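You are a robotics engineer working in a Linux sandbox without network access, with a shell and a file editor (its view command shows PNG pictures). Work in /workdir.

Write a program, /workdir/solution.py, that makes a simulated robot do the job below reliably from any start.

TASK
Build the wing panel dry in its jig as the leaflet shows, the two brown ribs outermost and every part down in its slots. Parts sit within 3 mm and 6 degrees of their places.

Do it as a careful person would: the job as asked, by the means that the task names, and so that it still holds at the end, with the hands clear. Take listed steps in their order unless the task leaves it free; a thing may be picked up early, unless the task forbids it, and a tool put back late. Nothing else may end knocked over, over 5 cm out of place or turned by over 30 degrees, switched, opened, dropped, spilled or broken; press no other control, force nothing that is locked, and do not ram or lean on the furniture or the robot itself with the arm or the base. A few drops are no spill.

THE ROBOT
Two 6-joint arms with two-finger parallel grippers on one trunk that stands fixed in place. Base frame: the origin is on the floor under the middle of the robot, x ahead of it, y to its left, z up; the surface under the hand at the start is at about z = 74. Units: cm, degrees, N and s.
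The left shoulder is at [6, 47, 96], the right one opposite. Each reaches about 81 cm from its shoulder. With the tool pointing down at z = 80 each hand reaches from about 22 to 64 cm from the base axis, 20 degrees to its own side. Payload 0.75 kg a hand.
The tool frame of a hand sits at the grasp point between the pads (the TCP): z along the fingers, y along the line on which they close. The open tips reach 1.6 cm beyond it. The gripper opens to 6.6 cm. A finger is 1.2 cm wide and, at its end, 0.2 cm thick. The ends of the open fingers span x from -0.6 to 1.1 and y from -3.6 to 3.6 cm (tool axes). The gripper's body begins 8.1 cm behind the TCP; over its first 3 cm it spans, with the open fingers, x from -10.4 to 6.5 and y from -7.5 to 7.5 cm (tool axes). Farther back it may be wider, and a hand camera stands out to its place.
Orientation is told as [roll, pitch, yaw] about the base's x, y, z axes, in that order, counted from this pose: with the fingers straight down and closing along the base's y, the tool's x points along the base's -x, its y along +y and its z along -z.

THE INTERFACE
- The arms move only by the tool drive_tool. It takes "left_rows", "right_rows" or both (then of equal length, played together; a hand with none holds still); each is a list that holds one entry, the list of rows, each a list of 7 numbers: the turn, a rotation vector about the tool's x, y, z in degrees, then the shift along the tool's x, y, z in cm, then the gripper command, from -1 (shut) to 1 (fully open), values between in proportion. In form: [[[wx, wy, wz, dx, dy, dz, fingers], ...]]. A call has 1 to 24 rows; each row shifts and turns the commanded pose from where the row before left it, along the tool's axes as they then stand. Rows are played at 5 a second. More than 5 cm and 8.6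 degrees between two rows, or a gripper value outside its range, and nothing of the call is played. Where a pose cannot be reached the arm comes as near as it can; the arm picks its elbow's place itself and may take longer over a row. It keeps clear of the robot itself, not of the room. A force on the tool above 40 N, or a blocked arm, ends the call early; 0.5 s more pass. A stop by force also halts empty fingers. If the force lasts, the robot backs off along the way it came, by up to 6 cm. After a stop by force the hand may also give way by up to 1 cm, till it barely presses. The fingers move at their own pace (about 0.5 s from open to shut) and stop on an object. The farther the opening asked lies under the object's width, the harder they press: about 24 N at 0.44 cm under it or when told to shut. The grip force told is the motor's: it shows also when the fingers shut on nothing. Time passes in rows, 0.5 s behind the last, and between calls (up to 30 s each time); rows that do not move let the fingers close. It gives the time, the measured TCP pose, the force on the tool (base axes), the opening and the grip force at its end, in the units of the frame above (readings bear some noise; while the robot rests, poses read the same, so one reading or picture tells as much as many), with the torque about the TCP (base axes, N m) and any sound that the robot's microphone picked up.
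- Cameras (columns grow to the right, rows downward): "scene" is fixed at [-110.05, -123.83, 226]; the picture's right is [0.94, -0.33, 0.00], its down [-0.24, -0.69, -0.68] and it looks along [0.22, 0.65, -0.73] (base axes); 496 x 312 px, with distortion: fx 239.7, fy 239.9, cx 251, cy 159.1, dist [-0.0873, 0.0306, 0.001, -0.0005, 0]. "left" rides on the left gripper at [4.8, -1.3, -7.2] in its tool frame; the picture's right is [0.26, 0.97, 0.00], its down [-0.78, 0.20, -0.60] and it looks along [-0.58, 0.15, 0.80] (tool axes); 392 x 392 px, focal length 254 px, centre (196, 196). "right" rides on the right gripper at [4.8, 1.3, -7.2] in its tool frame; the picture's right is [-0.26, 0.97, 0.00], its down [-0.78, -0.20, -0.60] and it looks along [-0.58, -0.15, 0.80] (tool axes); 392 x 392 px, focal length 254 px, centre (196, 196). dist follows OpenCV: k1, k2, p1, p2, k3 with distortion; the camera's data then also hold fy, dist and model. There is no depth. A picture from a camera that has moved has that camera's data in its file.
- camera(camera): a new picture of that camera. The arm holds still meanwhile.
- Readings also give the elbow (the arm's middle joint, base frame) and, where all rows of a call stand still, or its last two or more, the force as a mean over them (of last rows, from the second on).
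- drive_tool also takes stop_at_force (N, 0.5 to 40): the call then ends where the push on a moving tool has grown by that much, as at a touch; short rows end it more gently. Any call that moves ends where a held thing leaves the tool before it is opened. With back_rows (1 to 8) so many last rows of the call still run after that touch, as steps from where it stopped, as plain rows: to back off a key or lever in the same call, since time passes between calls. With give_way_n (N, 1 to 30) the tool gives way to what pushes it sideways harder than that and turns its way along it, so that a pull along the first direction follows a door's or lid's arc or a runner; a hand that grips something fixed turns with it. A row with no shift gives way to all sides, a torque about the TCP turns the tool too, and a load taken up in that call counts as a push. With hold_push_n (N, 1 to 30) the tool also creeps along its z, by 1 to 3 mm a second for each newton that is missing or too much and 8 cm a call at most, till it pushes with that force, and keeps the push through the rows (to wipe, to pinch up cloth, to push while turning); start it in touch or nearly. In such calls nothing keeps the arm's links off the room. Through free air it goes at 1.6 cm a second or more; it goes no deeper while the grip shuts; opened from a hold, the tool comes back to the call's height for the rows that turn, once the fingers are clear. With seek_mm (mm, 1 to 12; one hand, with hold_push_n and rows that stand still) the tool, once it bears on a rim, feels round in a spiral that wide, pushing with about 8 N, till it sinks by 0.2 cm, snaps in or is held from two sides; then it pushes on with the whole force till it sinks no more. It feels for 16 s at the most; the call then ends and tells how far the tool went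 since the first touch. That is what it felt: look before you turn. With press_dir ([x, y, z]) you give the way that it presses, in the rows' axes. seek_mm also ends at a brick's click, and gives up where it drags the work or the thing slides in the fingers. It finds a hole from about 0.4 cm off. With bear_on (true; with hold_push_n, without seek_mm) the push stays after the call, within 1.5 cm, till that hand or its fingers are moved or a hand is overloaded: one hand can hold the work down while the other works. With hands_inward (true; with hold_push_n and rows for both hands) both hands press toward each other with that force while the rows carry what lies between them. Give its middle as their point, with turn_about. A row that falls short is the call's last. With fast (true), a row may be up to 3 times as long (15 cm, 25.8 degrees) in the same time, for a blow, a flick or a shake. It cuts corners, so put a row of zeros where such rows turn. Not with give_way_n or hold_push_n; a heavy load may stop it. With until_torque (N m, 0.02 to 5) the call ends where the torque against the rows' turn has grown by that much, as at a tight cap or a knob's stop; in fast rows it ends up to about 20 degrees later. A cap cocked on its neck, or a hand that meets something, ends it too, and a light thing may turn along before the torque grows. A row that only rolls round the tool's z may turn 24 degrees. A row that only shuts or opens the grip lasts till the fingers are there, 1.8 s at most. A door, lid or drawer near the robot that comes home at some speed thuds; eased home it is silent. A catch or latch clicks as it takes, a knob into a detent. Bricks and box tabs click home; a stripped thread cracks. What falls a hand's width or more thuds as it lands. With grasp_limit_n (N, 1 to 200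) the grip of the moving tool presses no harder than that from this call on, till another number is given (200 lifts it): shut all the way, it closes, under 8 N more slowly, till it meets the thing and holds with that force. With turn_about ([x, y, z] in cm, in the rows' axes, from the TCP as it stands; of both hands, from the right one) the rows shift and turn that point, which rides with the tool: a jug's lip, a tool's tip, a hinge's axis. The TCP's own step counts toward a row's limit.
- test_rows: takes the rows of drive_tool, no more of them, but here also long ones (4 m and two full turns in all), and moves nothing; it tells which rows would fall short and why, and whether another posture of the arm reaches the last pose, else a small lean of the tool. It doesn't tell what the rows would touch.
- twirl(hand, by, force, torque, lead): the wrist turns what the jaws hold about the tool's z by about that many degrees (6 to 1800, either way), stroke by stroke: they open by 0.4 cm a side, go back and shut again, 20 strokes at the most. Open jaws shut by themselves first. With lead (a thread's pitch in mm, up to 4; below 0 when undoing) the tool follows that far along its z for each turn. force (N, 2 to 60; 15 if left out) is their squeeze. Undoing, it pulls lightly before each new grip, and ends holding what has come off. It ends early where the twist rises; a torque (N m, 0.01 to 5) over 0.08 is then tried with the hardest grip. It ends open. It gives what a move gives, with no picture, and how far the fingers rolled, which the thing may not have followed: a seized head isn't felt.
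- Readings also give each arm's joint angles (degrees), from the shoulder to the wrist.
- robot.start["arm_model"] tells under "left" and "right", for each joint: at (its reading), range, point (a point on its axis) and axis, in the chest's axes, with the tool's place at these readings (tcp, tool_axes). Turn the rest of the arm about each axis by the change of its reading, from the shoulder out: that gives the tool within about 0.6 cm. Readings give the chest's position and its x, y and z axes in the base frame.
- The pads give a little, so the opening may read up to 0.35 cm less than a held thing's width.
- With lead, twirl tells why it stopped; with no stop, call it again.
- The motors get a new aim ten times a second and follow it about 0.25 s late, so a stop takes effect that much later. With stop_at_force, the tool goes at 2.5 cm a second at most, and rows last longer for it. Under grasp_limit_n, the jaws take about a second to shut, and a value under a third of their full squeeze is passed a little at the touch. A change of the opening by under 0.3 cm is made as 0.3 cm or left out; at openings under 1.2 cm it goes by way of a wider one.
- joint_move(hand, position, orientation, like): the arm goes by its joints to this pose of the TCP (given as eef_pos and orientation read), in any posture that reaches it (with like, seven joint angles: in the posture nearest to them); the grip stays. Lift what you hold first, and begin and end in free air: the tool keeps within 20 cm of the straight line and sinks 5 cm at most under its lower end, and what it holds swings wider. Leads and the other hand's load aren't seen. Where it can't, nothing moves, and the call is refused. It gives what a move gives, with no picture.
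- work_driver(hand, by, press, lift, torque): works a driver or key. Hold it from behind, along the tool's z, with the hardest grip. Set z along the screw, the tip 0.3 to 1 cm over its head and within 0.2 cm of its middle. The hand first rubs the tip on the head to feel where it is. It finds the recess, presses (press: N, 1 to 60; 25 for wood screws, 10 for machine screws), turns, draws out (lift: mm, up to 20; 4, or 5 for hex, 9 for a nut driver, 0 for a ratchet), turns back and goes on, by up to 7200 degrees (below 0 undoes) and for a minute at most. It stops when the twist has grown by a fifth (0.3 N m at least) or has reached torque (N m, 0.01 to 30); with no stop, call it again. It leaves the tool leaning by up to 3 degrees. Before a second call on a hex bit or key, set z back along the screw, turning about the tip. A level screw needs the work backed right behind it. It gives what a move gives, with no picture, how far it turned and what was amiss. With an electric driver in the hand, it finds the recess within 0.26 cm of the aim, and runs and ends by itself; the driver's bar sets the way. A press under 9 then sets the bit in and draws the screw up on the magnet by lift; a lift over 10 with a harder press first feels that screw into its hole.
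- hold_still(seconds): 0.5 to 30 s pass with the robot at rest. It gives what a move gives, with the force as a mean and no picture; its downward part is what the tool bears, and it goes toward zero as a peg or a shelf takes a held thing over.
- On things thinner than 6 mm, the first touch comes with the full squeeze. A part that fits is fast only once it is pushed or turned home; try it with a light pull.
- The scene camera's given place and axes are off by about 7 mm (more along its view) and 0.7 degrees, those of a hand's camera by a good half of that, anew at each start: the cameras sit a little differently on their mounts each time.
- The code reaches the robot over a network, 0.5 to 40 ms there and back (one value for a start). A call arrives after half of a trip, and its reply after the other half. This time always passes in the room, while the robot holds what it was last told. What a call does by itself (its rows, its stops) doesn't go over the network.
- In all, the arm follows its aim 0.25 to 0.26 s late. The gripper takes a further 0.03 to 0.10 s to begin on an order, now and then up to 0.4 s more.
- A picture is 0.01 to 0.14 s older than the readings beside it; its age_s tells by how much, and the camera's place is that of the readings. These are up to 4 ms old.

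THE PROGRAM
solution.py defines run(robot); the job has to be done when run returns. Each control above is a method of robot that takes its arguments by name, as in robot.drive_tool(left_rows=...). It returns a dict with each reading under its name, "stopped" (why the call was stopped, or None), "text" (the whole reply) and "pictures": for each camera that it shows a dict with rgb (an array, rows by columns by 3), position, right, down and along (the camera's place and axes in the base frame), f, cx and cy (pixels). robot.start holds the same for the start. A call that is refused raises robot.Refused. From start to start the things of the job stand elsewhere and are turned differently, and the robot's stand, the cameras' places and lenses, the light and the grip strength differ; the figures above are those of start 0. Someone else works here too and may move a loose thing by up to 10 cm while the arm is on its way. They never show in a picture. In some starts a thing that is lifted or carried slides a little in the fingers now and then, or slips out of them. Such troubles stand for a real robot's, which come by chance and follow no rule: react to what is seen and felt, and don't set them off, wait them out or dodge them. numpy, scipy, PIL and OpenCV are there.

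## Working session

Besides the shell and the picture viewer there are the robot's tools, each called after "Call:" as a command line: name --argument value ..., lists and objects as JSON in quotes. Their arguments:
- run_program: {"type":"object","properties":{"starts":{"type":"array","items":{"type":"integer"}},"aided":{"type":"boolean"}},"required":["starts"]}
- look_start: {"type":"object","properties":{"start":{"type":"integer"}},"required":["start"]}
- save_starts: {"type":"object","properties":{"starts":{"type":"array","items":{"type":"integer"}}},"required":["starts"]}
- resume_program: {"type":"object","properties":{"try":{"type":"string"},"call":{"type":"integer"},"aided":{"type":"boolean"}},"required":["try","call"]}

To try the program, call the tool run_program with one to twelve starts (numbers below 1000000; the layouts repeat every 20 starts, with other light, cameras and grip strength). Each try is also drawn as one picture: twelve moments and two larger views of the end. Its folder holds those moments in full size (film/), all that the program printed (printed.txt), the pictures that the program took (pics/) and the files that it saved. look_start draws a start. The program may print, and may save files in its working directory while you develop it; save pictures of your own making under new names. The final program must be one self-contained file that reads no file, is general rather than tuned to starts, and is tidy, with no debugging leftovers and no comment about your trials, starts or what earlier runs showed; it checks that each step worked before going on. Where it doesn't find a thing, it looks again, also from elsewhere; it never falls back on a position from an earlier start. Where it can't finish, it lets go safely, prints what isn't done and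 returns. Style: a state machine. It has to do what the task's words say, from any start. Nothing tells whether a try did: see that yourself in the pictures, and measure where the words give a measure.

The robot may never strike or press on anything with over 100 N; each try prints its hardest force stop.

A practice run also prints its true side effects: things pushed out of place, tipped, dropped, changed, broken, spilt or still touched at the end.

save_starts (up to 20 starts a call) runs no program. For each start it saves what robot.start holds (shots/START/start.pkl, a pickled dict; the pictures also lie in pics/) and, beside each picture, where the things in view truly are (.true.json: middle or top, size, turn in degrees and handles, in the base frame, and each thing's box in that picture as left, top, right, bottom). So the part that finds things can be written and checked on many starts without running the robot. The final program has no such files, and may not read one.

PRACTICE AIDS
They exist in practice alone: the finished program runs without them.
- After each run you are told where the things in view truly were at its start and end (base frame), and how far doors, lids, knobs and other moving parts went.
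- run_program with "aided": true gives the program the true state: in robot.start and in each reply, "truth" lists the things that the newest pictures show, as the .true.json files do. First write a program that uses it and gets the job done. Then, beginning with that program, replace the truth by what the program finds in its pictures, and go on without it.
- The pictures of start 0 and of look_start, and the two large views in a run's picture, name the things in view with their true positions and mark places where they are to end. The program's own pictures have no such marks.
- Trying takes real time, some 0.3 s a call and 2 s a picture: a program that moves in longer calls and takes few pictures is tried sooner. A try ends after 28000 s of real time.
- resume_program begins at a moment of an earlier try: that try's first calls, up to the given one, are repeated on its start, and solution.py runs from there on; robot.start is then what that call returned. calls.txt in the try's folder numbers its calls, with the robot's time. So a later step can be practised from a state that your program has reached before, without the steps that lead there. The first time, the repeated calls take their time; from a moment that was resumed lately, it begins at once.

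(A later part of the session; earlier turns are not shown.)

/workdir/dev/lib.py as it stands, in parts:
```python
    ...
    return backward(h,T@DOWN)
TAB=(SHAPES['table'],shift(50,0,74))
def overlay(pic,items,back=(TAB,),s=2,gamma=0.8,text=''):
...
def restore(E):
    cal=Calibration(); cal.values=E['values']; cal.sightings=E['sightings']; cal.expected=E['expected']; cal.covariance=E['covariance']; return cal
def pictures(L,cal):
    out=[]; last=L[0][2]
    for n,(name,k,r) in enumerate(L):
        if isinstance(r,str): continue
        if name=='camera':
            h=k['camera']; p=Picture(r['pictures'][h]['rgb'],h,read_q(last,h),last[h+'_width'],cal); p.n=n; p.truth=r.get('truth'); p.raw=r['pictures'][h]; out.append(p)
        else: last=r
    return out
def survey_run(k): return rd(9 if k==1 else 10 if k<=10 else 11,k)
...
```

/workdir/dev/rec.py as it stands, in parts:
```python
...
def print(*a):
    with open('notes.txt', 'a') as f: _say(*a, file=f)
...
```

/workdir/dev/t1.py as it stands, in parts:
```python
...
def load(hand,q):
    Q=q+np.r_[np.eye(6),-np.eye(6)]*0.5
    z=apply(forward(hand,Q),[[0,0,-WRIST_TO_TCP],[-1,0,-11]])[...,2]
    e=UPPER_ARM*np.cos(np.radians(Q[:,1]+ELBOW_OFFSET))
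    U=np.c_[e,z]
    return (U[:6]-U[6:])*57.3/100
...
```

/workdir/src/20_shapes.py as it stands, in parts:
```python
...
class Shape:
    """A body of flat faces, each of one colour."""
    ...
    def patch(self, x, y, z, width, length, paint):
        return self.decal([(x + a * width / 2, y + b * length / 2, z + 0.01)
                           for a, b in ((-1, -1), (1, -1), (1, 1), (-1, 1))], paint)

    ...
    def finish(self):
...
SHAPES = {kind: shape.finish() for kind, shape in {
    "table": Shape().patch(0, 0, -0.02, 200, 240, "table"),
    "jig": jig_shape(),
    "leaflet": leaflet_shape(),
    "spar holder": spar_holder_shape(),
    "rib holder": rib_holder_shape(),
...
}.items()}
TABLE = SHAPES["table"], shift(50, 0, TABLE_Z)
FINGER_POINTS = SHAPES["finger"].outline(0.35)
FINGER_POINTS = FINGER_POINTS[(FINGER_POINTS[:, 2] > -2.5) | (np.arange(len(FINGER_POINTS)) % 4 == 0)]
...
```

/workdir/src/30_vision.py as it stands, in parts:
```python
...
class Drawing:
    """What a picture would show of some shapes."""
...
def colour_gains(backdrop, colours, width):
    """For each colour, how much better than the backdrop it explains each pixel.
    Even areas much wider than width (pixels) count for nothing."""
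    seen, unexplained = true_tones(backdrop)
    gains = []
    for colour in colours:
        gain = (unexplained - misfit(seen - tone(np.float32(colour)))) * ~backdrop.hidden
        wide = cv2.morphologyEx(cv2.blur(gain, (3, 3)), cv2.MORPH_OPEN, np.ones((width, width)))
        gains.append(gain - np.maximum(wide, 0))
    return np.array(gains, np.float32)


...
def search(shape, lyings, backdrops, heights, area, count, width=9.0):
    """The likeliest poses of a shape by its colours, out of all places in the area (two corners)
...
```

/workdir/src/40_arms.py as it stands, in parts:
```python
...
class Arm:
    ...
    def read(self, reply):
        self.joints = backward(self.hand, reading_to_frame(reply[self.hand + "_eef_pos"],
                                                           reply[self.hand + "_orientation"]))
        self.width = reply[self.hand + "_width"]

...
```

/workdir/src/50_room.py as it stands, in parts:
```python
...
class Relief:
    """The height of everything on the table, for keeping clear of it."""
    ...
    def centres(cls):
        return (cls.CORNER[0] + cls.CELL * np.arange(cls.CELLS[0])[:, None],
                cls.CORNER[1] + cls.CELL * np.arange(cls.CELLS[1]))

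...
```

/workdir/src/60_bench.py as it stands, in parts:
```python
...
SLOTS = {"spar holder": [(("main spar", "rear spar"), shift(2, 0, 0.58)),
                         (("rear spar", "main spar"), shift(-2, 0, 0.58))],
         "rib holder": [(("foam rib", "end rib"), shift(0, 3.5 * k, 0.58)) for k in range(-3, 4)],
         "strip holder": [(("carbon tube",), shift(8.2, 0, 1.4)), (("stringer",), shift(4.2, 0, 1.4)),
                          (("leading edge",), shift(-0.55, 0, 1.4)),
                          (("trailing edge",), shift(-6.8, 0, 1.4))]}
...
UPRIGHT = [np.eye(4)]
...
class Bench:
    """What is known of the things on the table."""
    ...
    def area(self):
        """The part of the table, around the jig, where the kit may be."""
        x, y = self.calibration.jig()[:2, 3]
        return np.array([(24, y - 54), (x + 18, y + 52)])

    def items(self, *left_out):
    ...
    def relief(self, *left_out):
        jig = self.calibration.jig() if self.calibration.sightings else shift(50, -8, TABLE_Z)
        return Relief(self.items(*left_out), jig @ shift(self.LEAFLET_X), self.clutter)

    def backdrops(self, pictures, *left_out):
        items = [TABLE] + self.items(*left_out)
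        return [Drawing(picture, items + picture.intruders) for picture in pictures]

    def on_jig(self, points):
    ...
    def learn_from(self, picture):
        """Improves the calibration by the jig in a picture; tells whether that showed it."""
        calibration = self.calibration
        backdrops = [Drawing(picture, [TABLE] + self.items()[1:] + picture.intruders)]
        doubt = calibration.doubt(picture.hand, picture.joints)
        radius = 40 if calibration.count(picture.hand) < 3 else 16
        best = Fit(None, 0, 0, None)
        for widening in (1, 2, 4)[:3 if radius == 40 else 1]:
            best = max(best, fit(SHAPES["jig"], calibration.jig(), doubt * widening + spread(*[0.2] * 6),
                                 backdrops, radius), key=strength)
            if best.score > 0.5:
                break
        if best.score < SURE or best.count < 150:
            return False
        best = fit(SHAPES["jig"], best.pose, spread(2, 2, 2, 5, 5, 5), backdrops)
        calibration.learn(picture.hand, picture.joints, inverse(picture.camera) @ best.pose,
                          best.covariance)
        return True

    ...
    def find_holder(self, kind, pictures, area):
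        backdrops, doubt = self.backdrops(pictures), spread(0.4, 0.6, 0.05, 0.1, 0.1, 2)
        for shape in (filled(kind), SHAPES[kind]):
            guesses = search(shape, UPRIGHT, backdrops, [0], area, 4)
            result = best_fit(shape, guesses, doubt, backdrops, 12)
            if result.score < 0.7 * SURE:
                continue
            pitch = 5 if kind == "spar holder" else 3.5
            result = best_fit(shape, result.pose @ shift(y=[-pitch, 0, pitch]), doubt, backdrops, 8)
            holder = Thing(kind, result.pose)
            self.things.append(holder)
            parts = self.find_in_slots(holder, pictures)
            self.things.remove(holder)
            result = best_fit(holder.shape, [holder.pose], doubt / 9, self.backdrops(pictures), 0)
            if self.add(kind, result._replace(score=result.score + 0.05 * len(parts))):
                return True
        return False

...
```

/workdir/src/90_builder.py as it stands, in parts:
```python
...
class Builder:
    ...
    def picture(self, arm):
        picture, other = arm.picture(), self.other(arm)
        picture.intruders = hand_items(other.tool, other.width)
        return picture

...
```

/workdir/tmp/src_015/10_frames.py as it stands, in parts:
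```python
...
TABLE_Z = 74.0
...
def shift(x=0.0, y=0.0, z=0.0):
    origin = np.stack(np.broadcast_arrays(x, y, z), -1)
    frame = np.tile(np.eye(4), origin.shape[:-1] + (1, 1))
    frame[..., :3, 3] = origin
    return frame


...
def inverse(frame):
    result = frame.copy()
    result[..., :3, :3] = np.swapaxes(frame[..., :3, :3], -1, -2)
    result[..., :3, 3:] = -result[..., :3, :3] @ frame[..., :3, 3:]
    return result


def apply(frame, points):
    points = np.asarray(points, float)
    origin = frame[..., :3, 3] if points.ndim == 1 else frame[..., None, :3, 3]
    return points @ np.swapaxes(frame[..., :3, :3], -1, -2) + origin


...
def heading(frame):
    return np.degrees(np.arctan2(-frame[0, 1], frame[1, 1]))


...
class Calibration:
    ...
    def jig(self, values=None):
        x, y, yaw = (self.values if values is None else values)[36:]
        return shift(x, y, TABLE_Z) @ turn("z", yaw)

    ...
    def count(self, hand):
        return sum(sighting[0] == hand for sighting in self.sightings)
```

View /workdir/tmp/b.png

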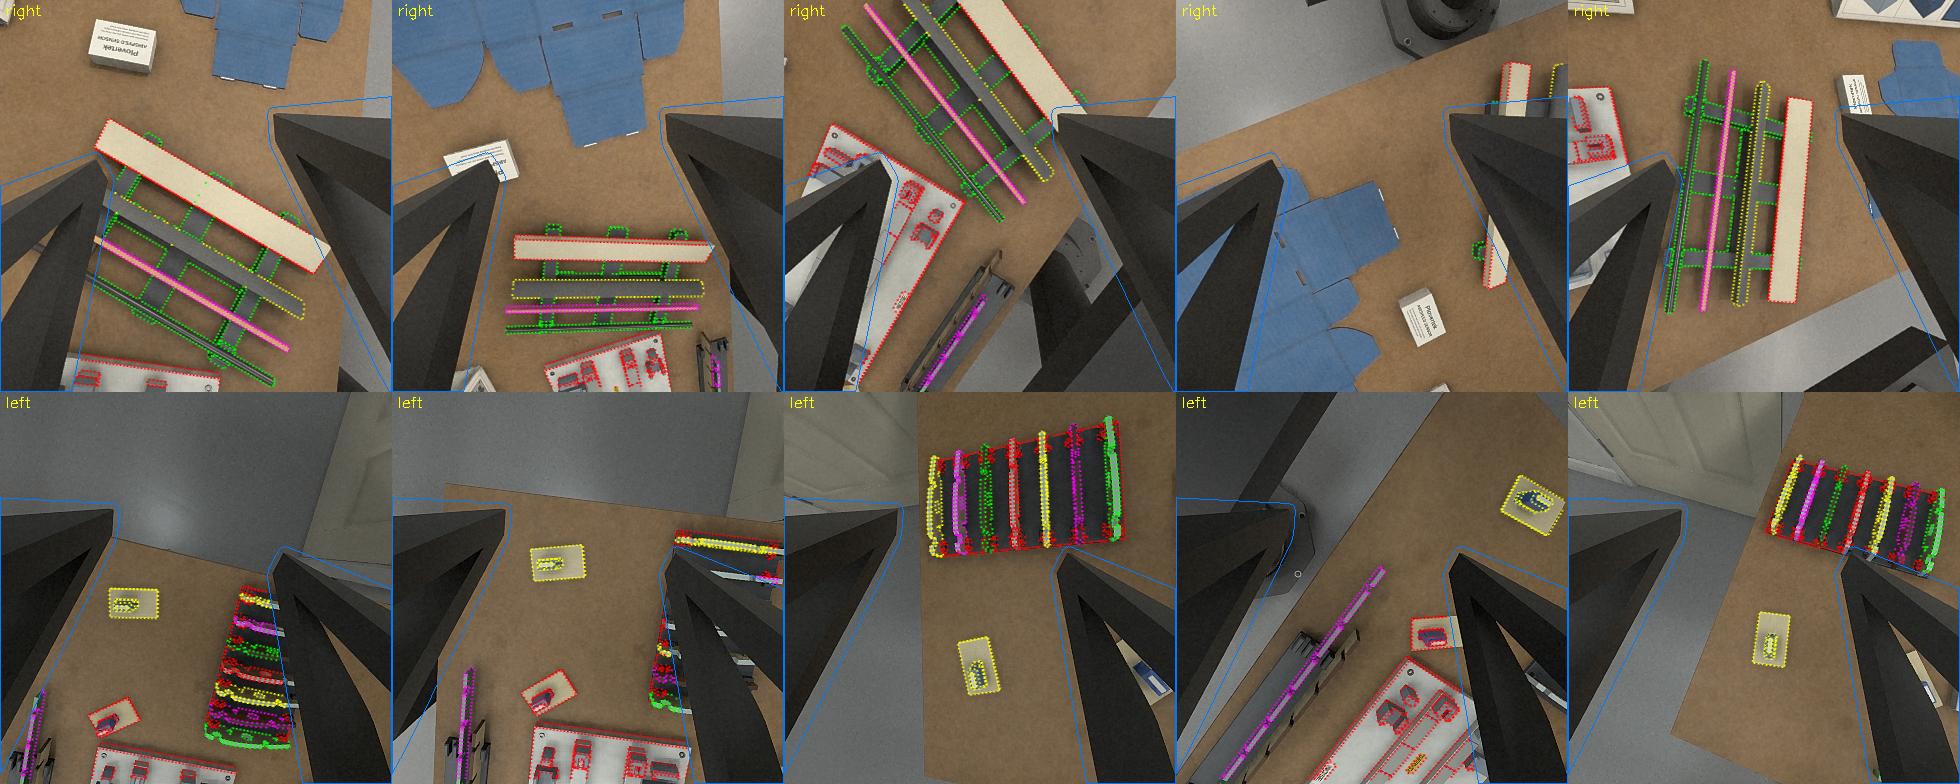

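View /workdir/tmp/a.png

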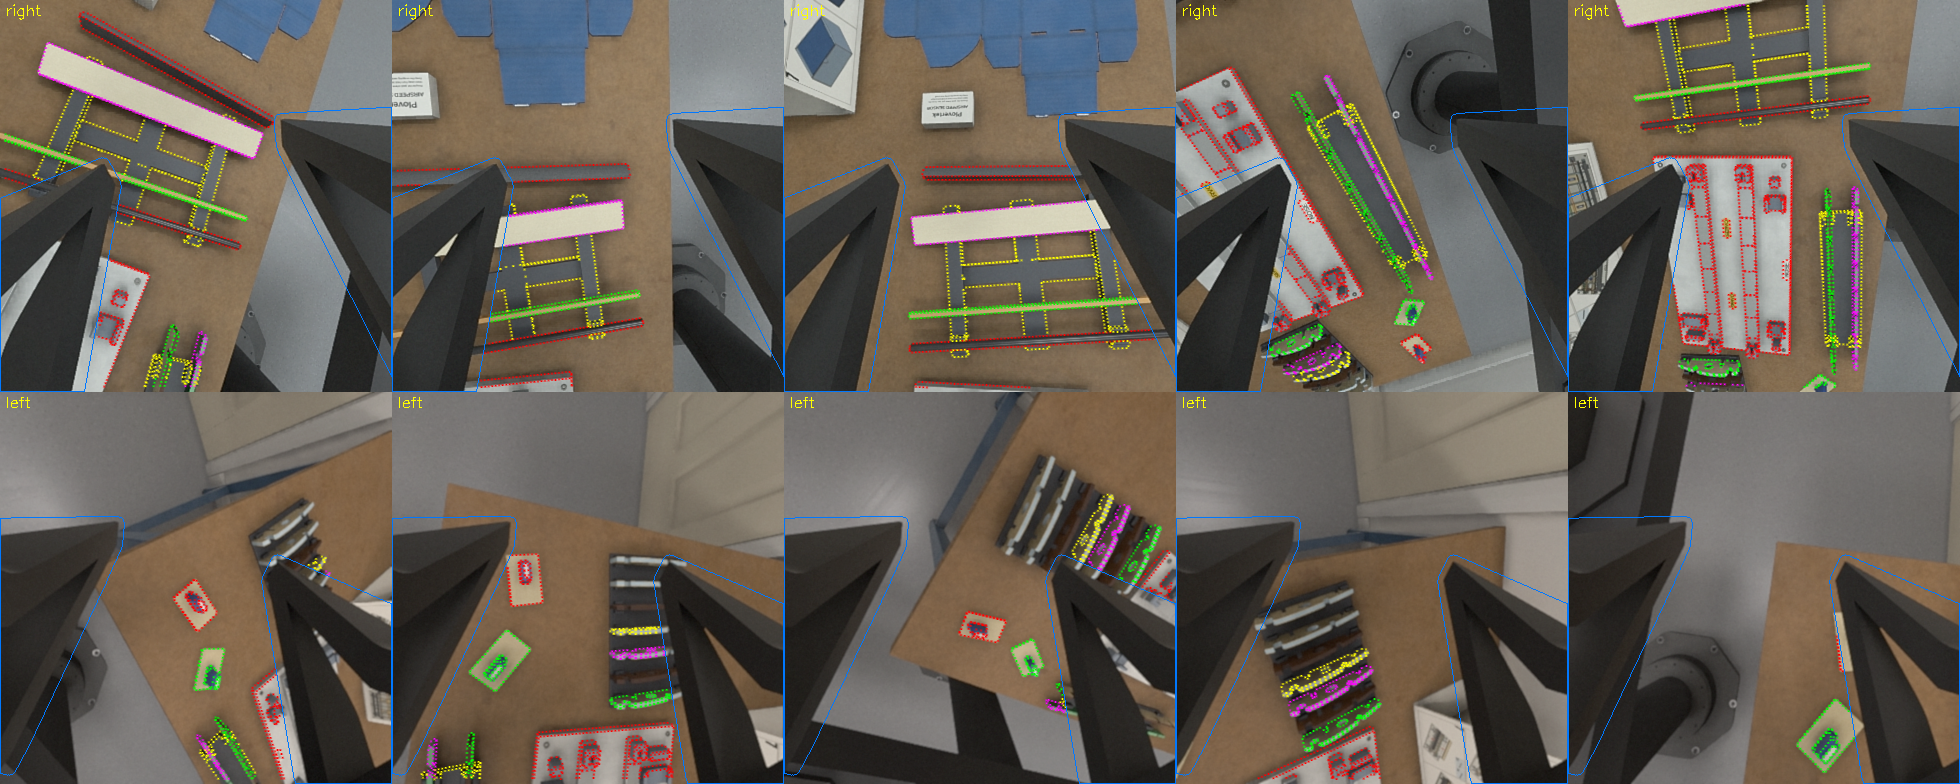

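```bash
cd /workdir; cat > dev/t_e.py <<'E'
from lib import *
for k in range(20):
    L,E=survey_run(k); cal=restore(E); bare=np.load(f'tmp/bare{k}.npy'); x,y=Relief.centres()
    ok=cv2.morphologyEx(np.uint8(bare>0),cv2.MORPH_OPEN,np.ones((9,9)))
    J=cal.jig(); i,j=np.nonzero(ok); p=apply(inverse(J),np.c_[x[i,0],y[j],0*i])
    th=pickle.load(open(f'tmp/things{k}.pkl','rb')); c=np.array([apply(inverse(J)@T,SHAPES[a].centre) for a,T in th])
    print(k,J[:2,3],round(heading(J),1),'table',np.percentile(p[:,0],[0.2,99.8]),np.percentile(p[:,1],[0.2,99.8]),'things',c.min(0)[:2],c.max(0)[:2])
E
python3 dev/t_e.py
cat > dev/t_h.py <<'E'
from lib import *
plain=Bench.add
def add(s,kind,r):
    t=plain(s,kind,r); print('   ',kind,round(float(r.score),2),r.count,bool(t)); return t
Bench.add=add
for k in map(int,sys.argv[1:]):
    L,E=survey_run(k); cal=restore(E); P=pictures(L,cal)[-10:]; b=Bench(cal)
    for kind in SLOTS: print(k,kind,b.find_holder(kind,P,b.area()))
E
python3 dev/t_h.py 17
```

```text
0 [56.68  0.91] -0.5 table [-25.88  42.14] [-94.1   50.72] things [-20.86 -47.76] [ 8.22 46.26]
1 [ 51.14 -18.  ] 0.5 table [-25.74  42.97] [-75.41  50.83] things [-21.21 -48.03] [ 5.01 44.8 ]
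2 [51.21 -4.18] -0.7 table [-25.84  42.62] [-95.47  50.78] things [-20.57 -45.94] [ 4.76 45.56]
3 [ 56.45 -13.25] 0.1 table [-25.82  41.6 ] [-79.11  50.84] things [-18.61 -44.45] [ 2.04 46.74]
4 [51.4  -3.89] -0.3 table [-25.85  42.68] [-95.52  50.86] things [-19.22 -41.5 ] [ 3.94 44.86]
5 [51.12 -3.38] 0.1 table [-25.8   38.93] [-72.19  50.76] things [-20.2  -44.87] [ 3.68 43.46]
6 [ 51.48 -17.93] 0.5 table [-25.8   42.78] [-72.46  51.6 ] things [-21.72 -44.18] [12.22 43.38]
7 [51.34 -3.73] -0.2 table [-25.79  39.32] [-96.02  50.76] things [-21.99 -46.58] [ 4.46 47.43]
8 [56.34 -8.27] 0.1 table [-25.8   42.21] [-90.95  50.86] things [-19.28 -47.56] [ 5.   45.25]
9 [51.88 -3.46] 0.1 table [-25.84  37.68] [-93.76  50.84] things [-20.89 -40.  ] [10.9  47.44]
10 [51.21  1.3 ] -0.3 table [-25.75  42.53] [-100.41   50.84] things [-23.04 -41.88] [ 7.5 43. ]
11 [ 51.69 -13.37] 0.1 table [-25.78  42.87] [-84.6   50.77] things [-22.22 -43.65] [12.51 46.8 ]
12 [55.95 -2.95] 0.3 table [-25.79  32.78] [-77.52  50.93] things [-20.19 -44.72] [-3.27 45.84]
13 [ 51.78 -18.4 ] 0.2 table [-25.73  42.45] [-76.47  51.14] things [-22.35 -46.52] [ 4.87 44.64]
14 [51.51 -8.32] 0.0 table [-25.74  41.86] [-67.27  50.72] things [-20.91 -41.34] [14.93 45.75]
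15 [51.65 -3.8 ] -0.4 table [-25.77  41.15] [-94.9   51.09] things [-18.46 -47.06] [ 3.4  46.59]
16 [50.61 -3.13] 0.3 table [-25.75  42.42] [-74.53  50.75] things [-20.64 -49.41] [ 7.03 44.87]
17 [56.34 -8.77] -0.2 table [-25.77  41.9 ] [-76.7   51.02] things [-21.92 -47.77] [ 5.91 40.13]
18 [51.32 -3.41] 0.2 table [-25.78  42.48] [-73.09  50.71] things [-19.38 -41.34] [ 5.7  44.46]
19 [56.18 -8.93] -0.4 table [-25.82  42.49] [-69.77  50.92] things [-22.01 -45.74] [ 7.36 44.86]
    main spar 0.49 457 True
    rear spar 0.53 437 True
    spar holder 0.54 501 True
17 spar holder True
    foam rib 0.49 298 True
    end rib 0.43 204 True
    foam rib 0.46 268 True
    foam rib 0.43 268 True
    end rib 0.59 218 True
    foam rib 0.43 356 True
    foam rib 0.4 369 True
    rib holder 0.73 675 True
17 rib holder True
    carbon tube 0.58 334 True
    stringer 0.62 584 True
    leading edge 0.01 394 False
    trailing edge 0.74 428 True
    strip holder 0.5 1037 True
17 strip holder True
```

```bash
cd /workdir; python3 - <<'E'
import re
def sub(f,a,b,n=1):
    s=open(f).read(); assert s.count(a)>=1,(f,a); s=s.replace(a,b); open(f,'w').write(s)
sub('src/20_shapes.py','"table": Shape().patch(0, 0, -0.02, 200, 240, "table"),','"table": Shape().patch(9, -29, -0.02, 70, 160, "table"),')
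sub('src/20_shapes.py','TABLE = SHAPES["table"], shift(50, 0, TABLE_Z)\n','')
sub('src/30_vision.py','''    Even areas much wider than width (pixels) count for nothing."""''','''    Even areas much wider than width (pixels), and all beyond the table, count for nothing."""''')
sub('src/30_vision.py','gains.append(gain - np.maximum(wide, 0))','gains.append((gain - np.maximum(wide, 0)) * (backdrop.face > 0))')
sub('src/60_bench.py','''        return np.array([(24, y - 54), (x + 18, y + 52)])
''','''        return np.array([(x - 26, y - 54), (x + 18, y + 51)])

    def origin(self):
        """The jig's frame, on which the table and the leaflet depend; a rough one till it is found."""
        return self.calibration.jig() if self.calibration.sightings else shift(50, -8, TABLE_Z)
''')
sub('src/60_bench.py','''        jig = self.calibration.jig() if self.calibration.sightings else shift(50, -8, TABLE_Z)
        return Relief(self.items(*left_out), jig @ shift(self.LEAFLET_X), self.clutter)

    def backdrops(self, pictures, *left_out):
        items = [TABLE] + self.items(*left_out)
        return [Drawing(picture, items + picture.intruders) for picture in pictures]
''','''        return Relief(self.items(*left_out), self.origin() @ shift(self.LEAFLET_X), self.clutter)

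    def drawing(self, picture, items):
        return Drawing(picture, [(SHAPES["table"], self.origin()), *items, *picture.intruders])

    def backdrops(self, pictures, *left_out):
        return [self.drawing(picture, self.items(*left_out)) for picture in pictures]
''')
sub('src/60_bench.py','backdrops = [Drawing(picture, [TABLE] + self.items()[1:] + picture.intruders)]','backdrops = [self.drawing(picture, self.items()[1:])]')
sub('src/60_bench.py','guesses = search(shape, UPRIGHT, backdrops, [0], area, 4)','guesses = search(shape, UPRIGHT, backdrops, [0], area, 6)')
sub('dev/lib.py',"TAB=(SHAPES['table'],shift(50,0,74))","TAB=(Shape().patch(0,0,-0.02,200,240,'table').finish(),shift(50,0,74))")
E
grep -n "TABLE\b" src/*.py; dev/par dev/t_find.py
```

```text
0  {} 53
2  {} 48
4 BAD trailin [-8.72 -0.45 -0.12] 0.5 {} 41
6  {} 63
8  {} 54
10  {} 50
12  {} 43
14  {} 54
16  {} 46
18  {} 46
1  {} 53
3  {} 46
5  {} 53
7  {} 52
9  {} 55
11  {} 50
13  {} 51
15  {} 50
17  {} 50
19  {} 54
```

```bash
cd /workdir; ./mk dev; rm -rf tmp/src_016; cp -r src tmp/src_016
```

```text
2309 solution.py
```

Call:
run_program --starts '[20,32,28,24,26,37]' --aided true

```text
start 20: the program ran to its end; ended at 1862 s after 952 calls; force stops 0; side effects: none; picture: runs/016_start20/film.png
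truly, at the start (base frame, cm): main spar middle [39.4, 1.3, 76.0], turned -98.0 degrees; rear spar middle [35.4, 1.9, 75.5], turned -98.0 degrees; end rib middle [63.7, 40.8, 76.1], turned -96.0 degrees; foam core rib middle [64.4, 47.7, 76.1], turned -96.0 degrees; foam core rib middle [64.1, 44.3, 76.1], turned -96.0 degrees; foam core rib middle [63.3, 37.3, 76.1], turned -96.0 degrees; foam core rib middle [62.9, 33.8, 76.1], turned -96.0 degrees; foam core rib middle [62.2, 26.9, 76.1], turned -96.0 degrees; end rib middle [62.5, 30.4, 76.1], turned -96.0 degrees; servo mount middle [43.4, 47.4, 75.5], turned -30.0 degrees; servo mount middle [39.5, 25.4, 75.5], turned -12.0 degrees; carbon tube middle [45.3, -25.9, 75.9], turned 6.0 degrees; spruce stringer middle [45.7, -29.9, 75.8], turned 6.0 degrees; leading edge strip middle [46.2, -34.6, 76.5], turned 6.0 degrees; trailing edge strip middle [63.8, -46.2, 74.6], turned 6.0 degrees; spar holder middle [37.4, 1.6, 74.8], turned -98.0 degrees
truly, at the end (base frame, cm): main spar middle [52.2, 1.5, 77.6], turned -90.0 degrees; rear spar middle [59.7, 1.5, 77.1], turned -90.0 degrees; end rib middle [55.2, 16.5, 77.7], turned -90.0 degrees; foam core rib middle [55.2, -3.5, 77.7], turned -90.0 degrees; foam core rib middle [55.2, 11.5, 77.7], turned -90.0 degrees; foam core rib middle [55.2, -8.5, 77.7], turned -90.0 degrees; foam core rib middle [55.2, 1.5, 77.7], turned -90.0 degrees; foam core rib middle [55.2, 6.5, 77.7], turned -90.0 degrees; end rib middle [55.2, -13.5, 77.7], turned -91.0 degrees; servo mount middle [56.0, -5.9, 77.7], turned -90.0 degrees; servo mount middle [56.0, 8.9, 77.7], turned -90.0 degrees; carbon tube middle [50.1, 1.7, 78.4], turned 90.0 degrees; spruce stringer middle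 [57.7, 1.6, 78.2], turned 90.0 degrees; leading edge strip middle [47.5, 1.5, 77.3], turned -90.0 degrees; trailing edge strip middle [64.2, 1.5, 77.2], turned -89.0 degrees; blue mailer left front ear middle [38.1, -66.0, 74.1], turned to -0.0 degrees (shut 90.0, open 0.0)
truly, parts that move: blue mailer left front ear turns from 90 (shut) to 0 (open) degrees: -0 at the start, -0 to -0 on the way, -0 at the end; blue mailer left inner wall turns from 90 (shut) to 0 (open) degrees: 0 at the start, 0 to 0 on the way, 0 at the end; blue mailer left wall top turns from 90 (shut) to 0 (open) degrees: 0 at the start, 0 to 0 on the way, 0 at the end; blue mailer left outer wall turns from 90 (shut) to 0 (open) degrees: -0 at the start, -0 to -0 on the way, -0 at the end; blue mailer left back ear turns from 90 (shut) to 0 (open) degrees: 0 at the start, 0 to 0 on the way, 0 at the end; blue mailer front wall turns from 90 (shut) to 0 (open) degrees: 0 at the start, 0 to 0 on the way, 0 at the end
seated 14 troubles 13 the trailing edge is not where it was calls 952 clock 1861.8 cpu 235

start 32: the program ran to its end; ended at 1881 s after 963 calls; force stops 0; side effects: none; picture: runs/016_start32/film.png
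truly, at the start (base frame, cm): main spar middle [39.9, 0.4, 76.0], turned -84.0 degrees; rear spar middle [36.0, 0.0, 75.5], turned -84.0 degrees; end rib middle [52.4, 35.3, 76.1], turned -93.0 degrees; foam core rib middle [52.8, 42.3, 76.1], turned -93.0 degrees; foam core rib middle [52.6, 38.8, 76.1], turned -93.0 degrees; foam core rib middle [52.2, 31.8, 76.1], turned -93.0 degrees; foam core rib middle [52.0, 28.3, 76.1], turned -93.0 degrees; foam core rib middle [51.5, 21.3, 76.1], turned -93.0 degrees; end rib middle [51.7, 24.8, 76.1], turned -93.0 degrees; servo mount middle [39.5, 25.3, 75.5], turned -78.0 degrees; servo mount middle [38.6, 36.9, 75.5], turned 6.0 degrees; carbon tube middle [49.8, -25.1, 75.9], turned 1.0 degrees; spruce stringer middle [49.9, -29.1, 75.8], turned 1.0 degrees; leading edge strip middle [50.0, -33.8, 76.5], turned 1.0 degrees; trailing edge strip middle [53.0, -48.1, 74.6], turned 178.0 degrees; spar holder middle [37.9, 0.2, 74.8], turned -84.0 degrees
truly, at the end (base frame, cm): main spar middle [52.2, -3.5, 77.6], turned -90.0 degrees; rear spar middle [59.7, -3.5, 77.1], turned -90.0 degrees; end rib middle [55.2, -18.4, 77.7], turned -90.0 degrees; foam core rib middle [55.2, -13.4, 77.7], turned -90.0 degrees; foam core rib middle [55.2, -8.4, 77.7], turned -90.0 degrees; foam core rib middle [55.2, -3.5, 77.7], turned -90.0 degrees; foam core rib middle [55.2, 1.5, 77.7], turned -90.0 degrees; foam core rib middle [55.2, 6.6, 77.7], turned -90.0 degrees; end rib middle [55.2, 11.5, 77.7], turned -90.0 degrees; servo mount middle [56.0, -11.0, 77.7], turned -90.0 degrees; servo mount middle [56.0, 4.0, 77.7], turned -90.0 degrees; carbon tube middle [50.2, -3.4, 78.4], turned 90.0 degrees; spruce stringer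 middle [57.7, -3.3, 78.2], turned 90.0 degrees; leading edge strip middle [47.6, -3.5, 77.3], turned -90.0 degrees; trailing edge strip middle [64.0, -3.5, 77.2], turned -90.0 degrees; blue mailer left inner wall middle [46.7, -63.1, 74.1], turned to 0.0 degrees (shut 90.0, open 0.0)
truly, parts that move: blue mailer left inner wall turns from 90 (shut) to 0 (open) degrees: 0 at the start, 0 to 0 on the way, 0 at the end; blue mailer left outer wall turns from 90 (shut) to 0 (open) degrees: -0 at the start, -0 to -0 on the way, -0 at the end; blue mailer left back ear turns from 90 (shut) to 0 (open) degrees: 0 at the start, 0 to 0 on the way, 0 at the end; blue mailer left lid wing turns from 90 (shut) to 0 (open) degrees: 0 at the start, 0 to 0 on the way, 0 at the end; blue mailer left wall top turns from 90 (shut) to 0 (open) degrees: 0 at the start, 0 to 0 on the way, 0 at the end; blue mailer left front ear turns from 90 (shut) to 0 (open) degrees: -0 at the start, -0 to -0 on the way, -0 at the end
seated 14 troubles 13 the trailing edge is not where it was calls 963 clock 1881.0 cpu 221

start 28: the program ran to its end; ended at 2128 s after 1016 calls; force stops 0; side effects: none; picture: runs/016_start28/film.png
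truly, at the start (base frame, cm): main spar middle [41.2, -7.7, 76.0], turned -84.0 degrees; rear spar middle [37.2, -8.1, 75.5], turned -84.0 degrees; carbon tube middle [47.0, -32.4, 75.9], turned -11.0 degrees; spruce stringer middle [46.2, -36.3, 75.8], turned -11.0 degrees; leading edge strip middle [45.3, -41.0, 76.5], turned -11.0 degrees; trailing edge strip middle [58.9, -56.0, 74.8], turned -141.0 degrees; spar holder middle [39.2, -7.9, 74.8], turned -84.0 degrees; strip holder middle [45.4, -40.5, 75.0], turned -101.0 degrees
truly, at the end (base frame, cm): main spar middle [52.2, -8.4, 77.6], turned -90.0 degrees; rear spar middle [59.7, -8.5, 77.1], turned -90.0 degrees; end rib middle [55.2, 6.5, 77.7], turned -90.0 degrees; foam core rib middle [55.2, -18.4, 77.7], turned -90.0 degrees; foam core rib middle [55.2, -13.4, 77.7], turned -90.0 degrees; foam core rib middle [55.2, -8.5, 77.7], turned -90.0 degrees; foam core rib middle [55.2, -3.4, 77.7], turned -90.0 degrees; foam core rib middle [55.2, 1.5, 77.7], turned -90.0 degrees; end rib middle [55.2, -23.4, 77.7], turned -90.0 degrees; servo mount middle [55.9, -15.9, 77.7], turned -90.0 degrees; servo mount middle [56.0, -0.9, 77.7], turned -90.0 degrees; carbon tube middle [50.1, -8.4, 78.4], turned -90.0 degrees; spruce stringer middle [57.7, -8.4, 78.2], turned -90.0 degrees; leading edge strip middle [47.6, -8.5, 77.3], turned -90.0 degrees; trailing edge strip middle [63.9, -8.5, 76.8], turned -90.0 degrees; blue mailer left inner wall middle [46.7, -68.1, 74.1], turned to -0.0 degrees (shut 90.0, open 0.0)
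truly, parts that move: blue mailer left inner wall turns from 90 (shut) to 0 (open) degrees: 0 at the start, 0 to 0 on the way, -0 at the end; blue mailer left front ear turns from 90 (shut) to 0 (open) degrees: -0 at the start, -0 to -0 on the way, -0 at the end; blue mailer left outer wall turns from 90 (shut) to 0 (open) degrees: 0 at the start, 0 to 0 on the way, 0 at the end; blue mailer left back ear turns from 90 (shut) to 0 (open) degrees: 0 at the start, 0 to 0 on the way, 0 at the end; blue mailer front wall turns from 90 (shut) to 0 (open) degrees: -0 at the start, -0 to -0 on the way, -0 at the end; blue mailer left lid wing turns from 90 (shut) to 0 (open) degrees: 0 at the start, 0 to 0 on the way, 0 at the end; blue mailer lid turns from 90 (shut) to 0 (open) degrees: -0 at the start, -0 to -0 on the way, -0 at the end; blue mailer back wall turns from 90 (shut) to 0 (open) degrees: -0 at the start, -0 to -0 on the way, -0 at the end
seated 15 troubles 7 the trailing edge is not where it was calls 1016 clock 2128.1 cpu 434

start 24: the program ran to its end; ended at 1875 s after 932 calls; force stops 0; side effects: none; picture: runs/016_start24/film.png
truly, at the start (base frame, cm): main spar middle [36.1, -7.8, 76.0], turned -85.0 degrees; rear spar middle [32.1, -8.1, 75.5], turned -85.0 degrees; end rib middle [55.1, 34.3, 76.1], turned -90.0 degrees; foam core rib middle [55.1, 41.3, 76.1], turned -90.0 degrees; foam core rib middle [55.1, 37.8, 76.1], turned -90.0 degrees; foam core rib middle [55.1, 30.8, 76.1], turned -90.0 degrees; foam core rib middle [55.1, 27.3, 76.1], turned -90.0 degrees; foam core rib middle [55.2, 20.3, 76.1], turned -90.0 degrees; end rib middle [55.2, 23.8, 76.1], turned -90.0 degrees; servo mount middle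 [33.6, 40.3, 75.5], turned 38.0 degrees; servo mount middle [37.8, 26.7, 75.5], turned -103.0 degrees; carbon tube middle [43.1, -29.6, 75.9], turned 1.0 degrees; spruce stringer middle [43.2, -33.6, 75.8], turned 1.0 degrees; leading edge strip middle [43.2, -38.3, 76.5], turned 1.0 degrees; trailing edge strip middle [52.0, -44.6, 76.0], turned -179.0 degrees; spar holder middle [34.1, -8.0, 74.8], turned -85.0 degrees
truly, at the end (base frame, cm): main spar middle [47.2, -3.4, 77.6], turned -90.0 degrees; rear spar middle [54.7, -3.5, 77.1], turned -90.0 degrees; end rib middle [50.2, 11.6, 77.7], turned -91.0 degrees; foam core rib middle [50.2, -3.4, 77.7], turned -91.0 degrees; foam core rib middle [50.2, -13.4, 77.7], turned -91.0 degrees; foam core rib middle [50.2, -8.4, 77.7], turned -91.0 degrees; foam core rib middle [50.2, 6.6, 77.7], turned -91.0 degrees; foam core rib middle [50.2, 1.6, 77.7], turned -91.0 degrees; end rib middle [50.2, -18.4, 77.7], turned -91.0 degrees; servo mount middle [51.0, 4.0, 77.7], turned -90.0 degrees; servo mount middle [51.0, -11.0, 77.7], turned -90.0 degrees; carbon tube middle [45.2, -3.4, 78.4], turned -90.0 degrees; spruce stringer middle [52.7, -5.1, 78.2], turned -90.0 degrees; leading edge strip middle [42.5, -3.4, 77.3], turned -90.0 degrees; trailing edge strip middle [58.9, -3.4, 76.8], turned -90.0 degrees; blue mailer left inner wall middle [41.7, -63.1, 74.1], turned to 0.0 degrees (shut 90.0, open 0.0)
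truly, parts that move: blue mailer left inner wall turns from 90 (shut) to 0 (open) degrees: 0 at the start, 0 to 0 on the way, 0 at the end; blue mailer left wall top turns from 90 (shut) to 0 (open) degrees: 0 at the start, 0 to 0 on the way, 0 at the end
seated 15 troubles 2 the trailing edge did not go into its slots calls 932 clock 1875.0 cpu 270

start 26: the program ran to its end; ended at 1517 s after 805 calls; force stops 0; side effects: none; picture: runs/016_start26/film.png
truly, at the start (base frame, cm): main spar middle [38.3, -15.7, 76.0], turned -90.0 degrees; rear spar middle [29.5, -17.7, 74.9], turned 89.0 degrees; end rib middle [57.3, 17.9, 76.1], turned -88.0 degrees; foam core rib middle [57.0, 24.9, 76.1], turned -88.0 degrees; foam core rib middle [57.2, 21.4, 76.1], turned -88.0 degrees; foam core rib middle [57.5, 14.4, 76.1], turned -88.0 degrees; foam core rib middle [57.6, 10.9, 76.1], turned -88.0 degrees; foam core rib middle [57.9, 3.9, 76.1], turned -88.0 degrees; end rib middle [57.7, 7.4, 76.1], turned -88.0 degrees; servo mount middle [35.8, 11.3, 75.5], turned -159.0 degrees; servo mount middle [42.5, 23.6, 75.5], turned -140.0 degrees; carbon tube middle [41.2, -42.3, 75.9], turned 11.0 degrees; spruce stringer middle [42.0, -46.2, 75.8], turned 11.0 degrees; leading edge strip middle [42.9, -50.8, 76.5], turned 11.0 degrees; trailing edge strip middle [63.5, -62.7, 74.6], turned -173.0 degrees; spar holder middle [36.3, -15.7, 74.8], turned -90.0 degrees
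truly, at the end (base frame, cm): main spar middle [47.2, -18.5, 77.6], turned -90.0 degrees; rear spar middle [54.7, -18.5, 77.1], turned -90.0 degrees; end rib middle [50.2, -3.5, 77.7], turned -90.0 degrees; foam core rib middle [50.2, -28.5, 77.7], turned -90.0 degrees; foam core rib middle [50.2, -23.4, 77.7], turned -90.0 degrees; foam core rib middle [50.2, -18.5, 77.7], turned -90.0 degrees; foam core rib middle [50.2, -13.5, 77.7], turned -90.0 degrees; foam core rib middle [50.2, -8.5, 77.7], turned -90.0 degrees; end rib middle [50.2, -33.5, 77.7], turned -90.0 degrees; servo mount middle [50.9, -11.0, 77.7], turned -90.0 degrees; servo mount middle [51.1, -25.9, 77.7], turned -90.0 degrees; carbon tube middle [45.1, -18.2, 78.4], turned -90.0 degrees; spruce stringer middle [52.7, -18.5, 78.2], turned -90.0 degrees; leading edge strip middle [42.6, -18.5, 77.3], turned -90.0 degrees; trailing edge strip middle [58.9, -18.5, 76.8], turned -90.0 degrees; strip holder middle [42.8, -50.3, 75.0], turned -79.0 degrees
truly, parts that move: blue mailer left inner wall turns from 90 (shut) to 0 (open) degrees: 0 at the start, 0 to 0 on the way, 0 at the end; blue mailer left front ear turns from 90 (shut) to 0 (open) degrees: -0 at the start, -0 to -0 on the way, -0 at the end; blue mailer left outer wall turns from 90 (shut) to 0 (open) degrees: -0 at the start, -0 to -0 on the way, -0 at the end; blue mailer left wall top turns from 90 (shut) to 0 (open) degrees: 0 at the start, 0 to 0 on the way, 0 at the end
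seated 15 troubles 0 None calls 805 clock 1517.3 cpu 211

start 37: the program ran to its end; ended at 1482 s after 812 calls; force stops 0; side effects: none; picture: runs/016_start37/film.png
truly, at the start (base frame, cm): main spar middle [38.2, -5.7, 76.0], turned -85.0 degrees; rear spar middle [34.3, -6.0, 75.5], turned -85.0 degrees; end rib middle [60.6, 29.8, 76.1], turned -84.0 degrees; foam core rib middle [59.8, 36.7, 76.1], turned -84.0 degrees; foam core rib middle [60.2, 33.3, 76.1], turned -84.0 degrees; foam core rib middle [61.0, 26.3, 76.1], turned -84.0 degrees; foam core rib middle [61.4, 22.8, 76.1], turned -84.0 degrees; foam core rib middle [62.1, 15.9, 76.1], turned -84.0 degrees; end rib middle [61.7, 19.3, 76.1], turned -84.0 degrees; servo mount middle [39.2, 20.7, 75.5], turned -35.0 degrees; servo mount middle [41.0, 31.6, 75.5], turned -168.0 degrees; carbon tube middle [51.4, -34.2, 75.9], turned 5.0 degrees; spruce stringer middle [51.8, -38.2, 75.8], turned 5.0 degrees; leading edge strip middle [51.7, -56.2, 75.1], turned -1.0 degrees; trailing edge strip middle [52.7, -49.2, 76.0], turned 5.0 degrees; spar holder middle [36.2, -5.9, 74.8], turned -85.0 degrees
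truly, at the end (base frame, cm): main spar middle [52.2, -8.5, 77.6], turned -90.0 degrees; rear spar middle [59.7, -8.5, 77.1], turned -90.0 degrees; end rib middle [55.2, 6.6, 77.7], turned -90.0 degrees; foam core rib middle [55.2, -18.5, 77.7], turned -90.0 degrees; foam core rib middle [55.2, -13.4, 77.7], turned -90.0 degrees; foam core rib middle [55.2, -8.4, 77.7], turned -90.0 degrees; foam core rib middle [55.2, 1.5, 77.7], turned -90.0 degrees; foam core rib middle [55.2, -3.4, 77.7], turned -90.0 degrees; end rib middle [55.2, -23.5, 77.7], turned -90.0 degrees; servo mount middle [56.0, -15.9, 77.7], turned -90.0 degrees; servo mount middle [56.0, -0.9, 77.7], turned -90.0 degrees; carbon tube middle [50.1, -8.5, 78.4], turned 90.0 degrees; spruce stringer middle [57.7, -8.4, 78.2], turned 90.0 degrees; leading edge strip middle [47.6, -8.5, 77.3], turned -90.0 degrees; trailing edge strip middle [63.9, -8.5, 76.8], turned -90.0 degrees; blue mailer left inner wall middle [46.7, -68.1, 74.1], turned to 0.0 degrees (shut 90.0, open 0.0)
truly, parts that move: blue mailer left inner wall turns from 90 (shut) to 0 (open) degrees: 0 at the start, 0 to 0 on the way, 0 at the end; blue mailer left front ear turns from 90 (shut) to 0 (open) degrees: -0 at the start, -0 to -0 on the way, -0 at the end; blue mailer left wall top turns from 90 (shut) to 0 (open) degrees: 0 at the start, 0 to 0 on the way, 0 at the end
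seated 15 troubles 0 None calls 812 clock 1482.5 cpu 184
```

```bash
cd /workdir; for k in 20 32; do echo == $k; awk '/trailing edge/{f=1} f' runs/016_start$k/notes.txt | grep -v "^     " | cut -c1-190 | head -75; done
```

```text
== 20
   examined trailing edge [ 63.73 -47.14  74.61] up [ 0.01 -0.    1.  ] heading 95
[645] approach trailing edge right cost 20.1 lean 0 at [0.  3.7 0. ] [ 63.73 -47.14  74.61] up [ 0.01 -0.    1.  ] heading 95
   located trailing edge 0.88 193 [ 0.02 -0.01 -0.02 -0.07  0.11  0.07] max [0.02 0.05 0.05]
[648] pick
   width 3.64 grasp [ 0.05 -0.    0.    0.    0.24  0.  ]
[655] carry
[656] aim
   located trailing edge 0.85 187 [-0.   -0.   -0.04 -0.01  0.25  0.02] max [0.   0.01 0.05]
   in hand [ 0.    0.   -0.04 -0.25  0.01  0.02] width 3.64
[657] insert
[660] release
[663] inspect
   located trailing edge 0.95 205 [ 0.03 -0.01  0.01 -0.19  0.01 -0.08] max [0.01 0.05 0.06]
   rest [ 46.82 -41.51  75.29] 
[666] approach trailing edge right cost 14.1 lean 12 at [ -0.   -12.5    0.08] [ 46.82 -41.48  75.94] up [-0. -0.  1.] heading 95
   located trailing edge 0.91 130 [-0.    0.03 -0.03 -0.02  0.04 -0.08] max [0.04 0.03 0.04]
[668] pick
   width 3.64 grasp [ 0.   -0.    0.23 -0.    0.17  0.  ]
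[676] carry
[677] aim
   located trailing edge 0.84 388 [-0.01  0.02  0.14  0.71  0.58  0.05] max [0.19 0.02 0.3 ]
   in hand [-0.02  0.   -0.02 -0.58 -0.71 -0.07] width 3.64
[681] insert
[690] release
[693] inspect
   located trailing edge 0.54 387 [  0.42   0.27   0.61  -2.09 -12.18   0.33] max [0.5  0.3  1.57]
   located trailing edge 0.77 628 [  0.63   0.     0.41   0.06 -12.6    0.8 ] max [0.89 0.04 0.84]
   SEAT [64.7   0.63 77.49] 
[703] press trailing edge left way [-0.33  0.02 -0.21] z [ 0.37 -0.37 -0.85]
[714] inspect
   located trailing edge 0.84 157 [ 0.53 -0.03  0.64  0.91 -8.55  0.71] max [0.76 0.08 1.15]
   located trailing edge 0.71 735 [  0.66  -0.02   0.43   0.04 -12.59   0.85] max [0.93 0.06 0.86]
   SEAT [64.7   0.63 77.49] 
[723] press trailing edge left way [-0.35  0.04 -0.22] z [ 0.37 -0.37 -0.85]
[733] inspect
   located trailing edge 0.76 160 [  0.62   0.     0.4   -0.17 -12.75   0.88] max [0.89 0.04 0.89]
   located trailing edge 0.74 755 [  0.6   -0.     0.41  -0.16 -12.61   0.78] max [0.84 0.04 0.89]
   SEAT [64.7   0.63 77.49] 
[742] press trailing edge left way [-0.3   0.02 -0.18] z [ 0.37 -0.37 -0.85]
[750] inspect
   located trailing edge 0.73 158 [  0.55   0.03   0.36  -0.23 -12.83   0.86] max [0.82 0.06 0.87]
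   located trailing edge 0.56 761 [  0.57  -0.08   0.36   0.09 -12.15   0.92] max [0.86 0.12 0.77]
   TROUBLE 1 the trailing edge is not down in its slots
   SEAT [64.7   0.63 77.49] 
   TROUBLE 2 the trailing edge is not where it was
[759] survey
   missing {}
   found trailing edge [64.76  0.6  77.21] up [ 0.22 -0.    0.98] heading 0
   TROUBLE 3 the trailing edge is not where it was
[777] survey
   missing {}
   found trailing edge [74.97 -0.13 76.14] up [-0.27 -0.01  0.96] heading -173
   TROUBLE 4 the trailing edge is not where it was
[795] survey
   missing {}
   found trailing edge [64.76  0.59 77.24] up [ 0.21 -0.    0.98] heading 0
   TROUBLE 5 the trailing edge is not where it was
[813] survey
   missing {}
   found trailing edge [75.16 -0.12 75.73] up [-0.37 -0.03  0.93] heading -172
   TROUBLE 6 the trailing edge is not where it was
[831] survey
   missing {}
   found trailing edge [64.78  0.63 77.14] up [0.24 0.   0.97] heading 0
   TROUBLE 7 the trailing edge is not where it was
[849] survey
   missing {}
   found trailing edge [74.9  -0.99 75.95] up [0.56 0.03 0.83] heading 8
   TROUBLE 8 the trailing edge is not where it was
[866] survey
   missing {}
   found trailing edge [75.4  -0.04 75.48] up [-0.13  0.02  0.99] heading -173
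   TROUBLE 9 the trailing edge is not where it was
[881] survey
   missing {}
== 32
   examined trailing edge [ 52.81 -47.84  74.59] up [-0. -0.  1.] heading -92
[711] approach trailing edge right cost 10.2 lean 12 at [-0.   -7.5   0.08] [ 52.81 -47.84  74.59] up [-0. -0.  1.] heading -92
   located trailing edge 0.92 217 [-0.   -0.   -0.01  0.12  0.06  0.08] max [0.01 0.02 0.04]
[713] pick
   width 3.64 grasp [ 0.02  0.   -0.07  0.    0.05 -0.  ]
[720] carry
[721] aim
   located trailing edge 0.84 309 [ 0.02  0.05 -0.36 -2.44  0.24  0.  ] max [0.38 0.12 0.95]
   in hand [ 0.06  0.03 -0.05  0.24 -2.44 -0.05] width 3.64
[724] insert
[730] release
[733] inspect
   located trailing edge 0.36 400 [  0.39   0.12   0.39   0.02 -15.22   0.34] max [0.55 0.13 0.9 ]
   located trailing edge 0.64 871 [  0.46   0.01   0.4   -0.   -10.98   0.14] max [0.53 0.02 0.76]
   SEAT [63.95 -3.16 76.83] 
[743] press trailing edge right way [-0.31 -0.01 -0.23] z [ 0.26  0.46 -0.85]
[751] inspect
   located trailing edge 0.82 147 [  0.4    0.01   0.33   0.21 -11.01   0.06] max [0.46 0.02 0.74]
   located trailing edge 0.52 794 [  0.44  -0.04   0.41   0.03 -10.71  -0.04] max [0.49 0.04 0.77]
   SEAT [63.95 -3.16 76.83] 
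[760] press trailing edge right way [-0.27  0.04 -0.23] z [ 0.26  0.46 -0.85]
[772] inspect
   located trailing edge 0.77 149 [ 0.26 -0.    0.5  -0.33 -1.16  0.02] max [0.26 0.01 0.63]
   located trailing edge 0.58 736 [  0.36  -0.04   0.36   0.04 -10.61  -0.01] max [0.4  0.04 0.72]
   SEAT [63.95 -3.16 76.83] 
[780] press trailing edge right way [-0.19  0.04 -0.19] z [ 0.26  0.46 -0.85]
[787] inspect
   located trailing edge 0.77 148 [  0.31  -0.04   0.31   0.14 -10.62  -0.08] max [0.36 0.04 0.7 ]
   located trailing edge 0.81 653 [  0.3   -0.     0.36   0.41 -10.49  -0.08] max [0.35 0.01 0.82]
   TROUBLE 1 the trailing edge is not down in its slots
   SEAT [63.95 -3.16 76.83] 
   TROUBLE 2 the trailing edge is not where it was
[796] survey
   missing {}
   found trailing edge [73.7   1.44 75.66] up [-0.37  0.01  0.93] heading -178
   TROUBLE 3 the trailing edge is not where it was
[808] survey
   missing {}
   found trailing edge [73.87  1.53 75.4 ] up [-0.21  0.    0.98] heading -177
   TROUBLE 4 the trailing edge is not where it was
[826] survey
   missing {}
   found trailing edge [73.68  1.35 75.71] up [-0.28 -0.01  0.96] heading -177
   TROUBLE 5 the trailing edge is not where it was
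[844] survey
   missing {}
   found trailing edge [73.89  1.31 75.3 ] up [-0.29 -0.    0.96] heading -177
   TROUBLE 6 the trailing edge is not where it was
[861] survey
   missing {}
   found trailing edge [73.9   1.43 75.28] up [-0.27 -0.02  0.96] heading -177
   TROUBLE 7 the trailing edge is not where it was
[877] survey
   missing {}
   found trailing edge [73.77  1.43 75.49] up [-0.33 -0.01  0.94] heading -177
   TROUBLE 8 the trailing edge is not where it was
[893] survey
   missing {}
   found trailing edge [74.67 -6.16 74.27] up [ 0.36 -0.01  0.93] heading 2
   TROUBLE 9 the trailing edge is not where it was
[910] survey
   missing {}
   found trailing edge [73.76  1.39 75.56] up [-0.3  -0.    0.95] heading -177
   TROUBLE 10 the trailing edge is not where it was
[926] survey
   missing {}
   found trailing edge [ 74.22 -10.2   75.75] up [-0.29 -0.02  0.96] heading -177
   TROUBLE 11 the trailing edge is not where it was
[942] survey
   missing {}
   found trailing edge [74.32 -7.51 75.25] up [-0.17  0.    0.99] heading -177
   TROUBLE 12 the trailing edge is not where it was
[949] survey
   missing {}
   found trailing edge [74.19 -9.63 75.54] up [0.61 0.   0.79] heading 3
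```

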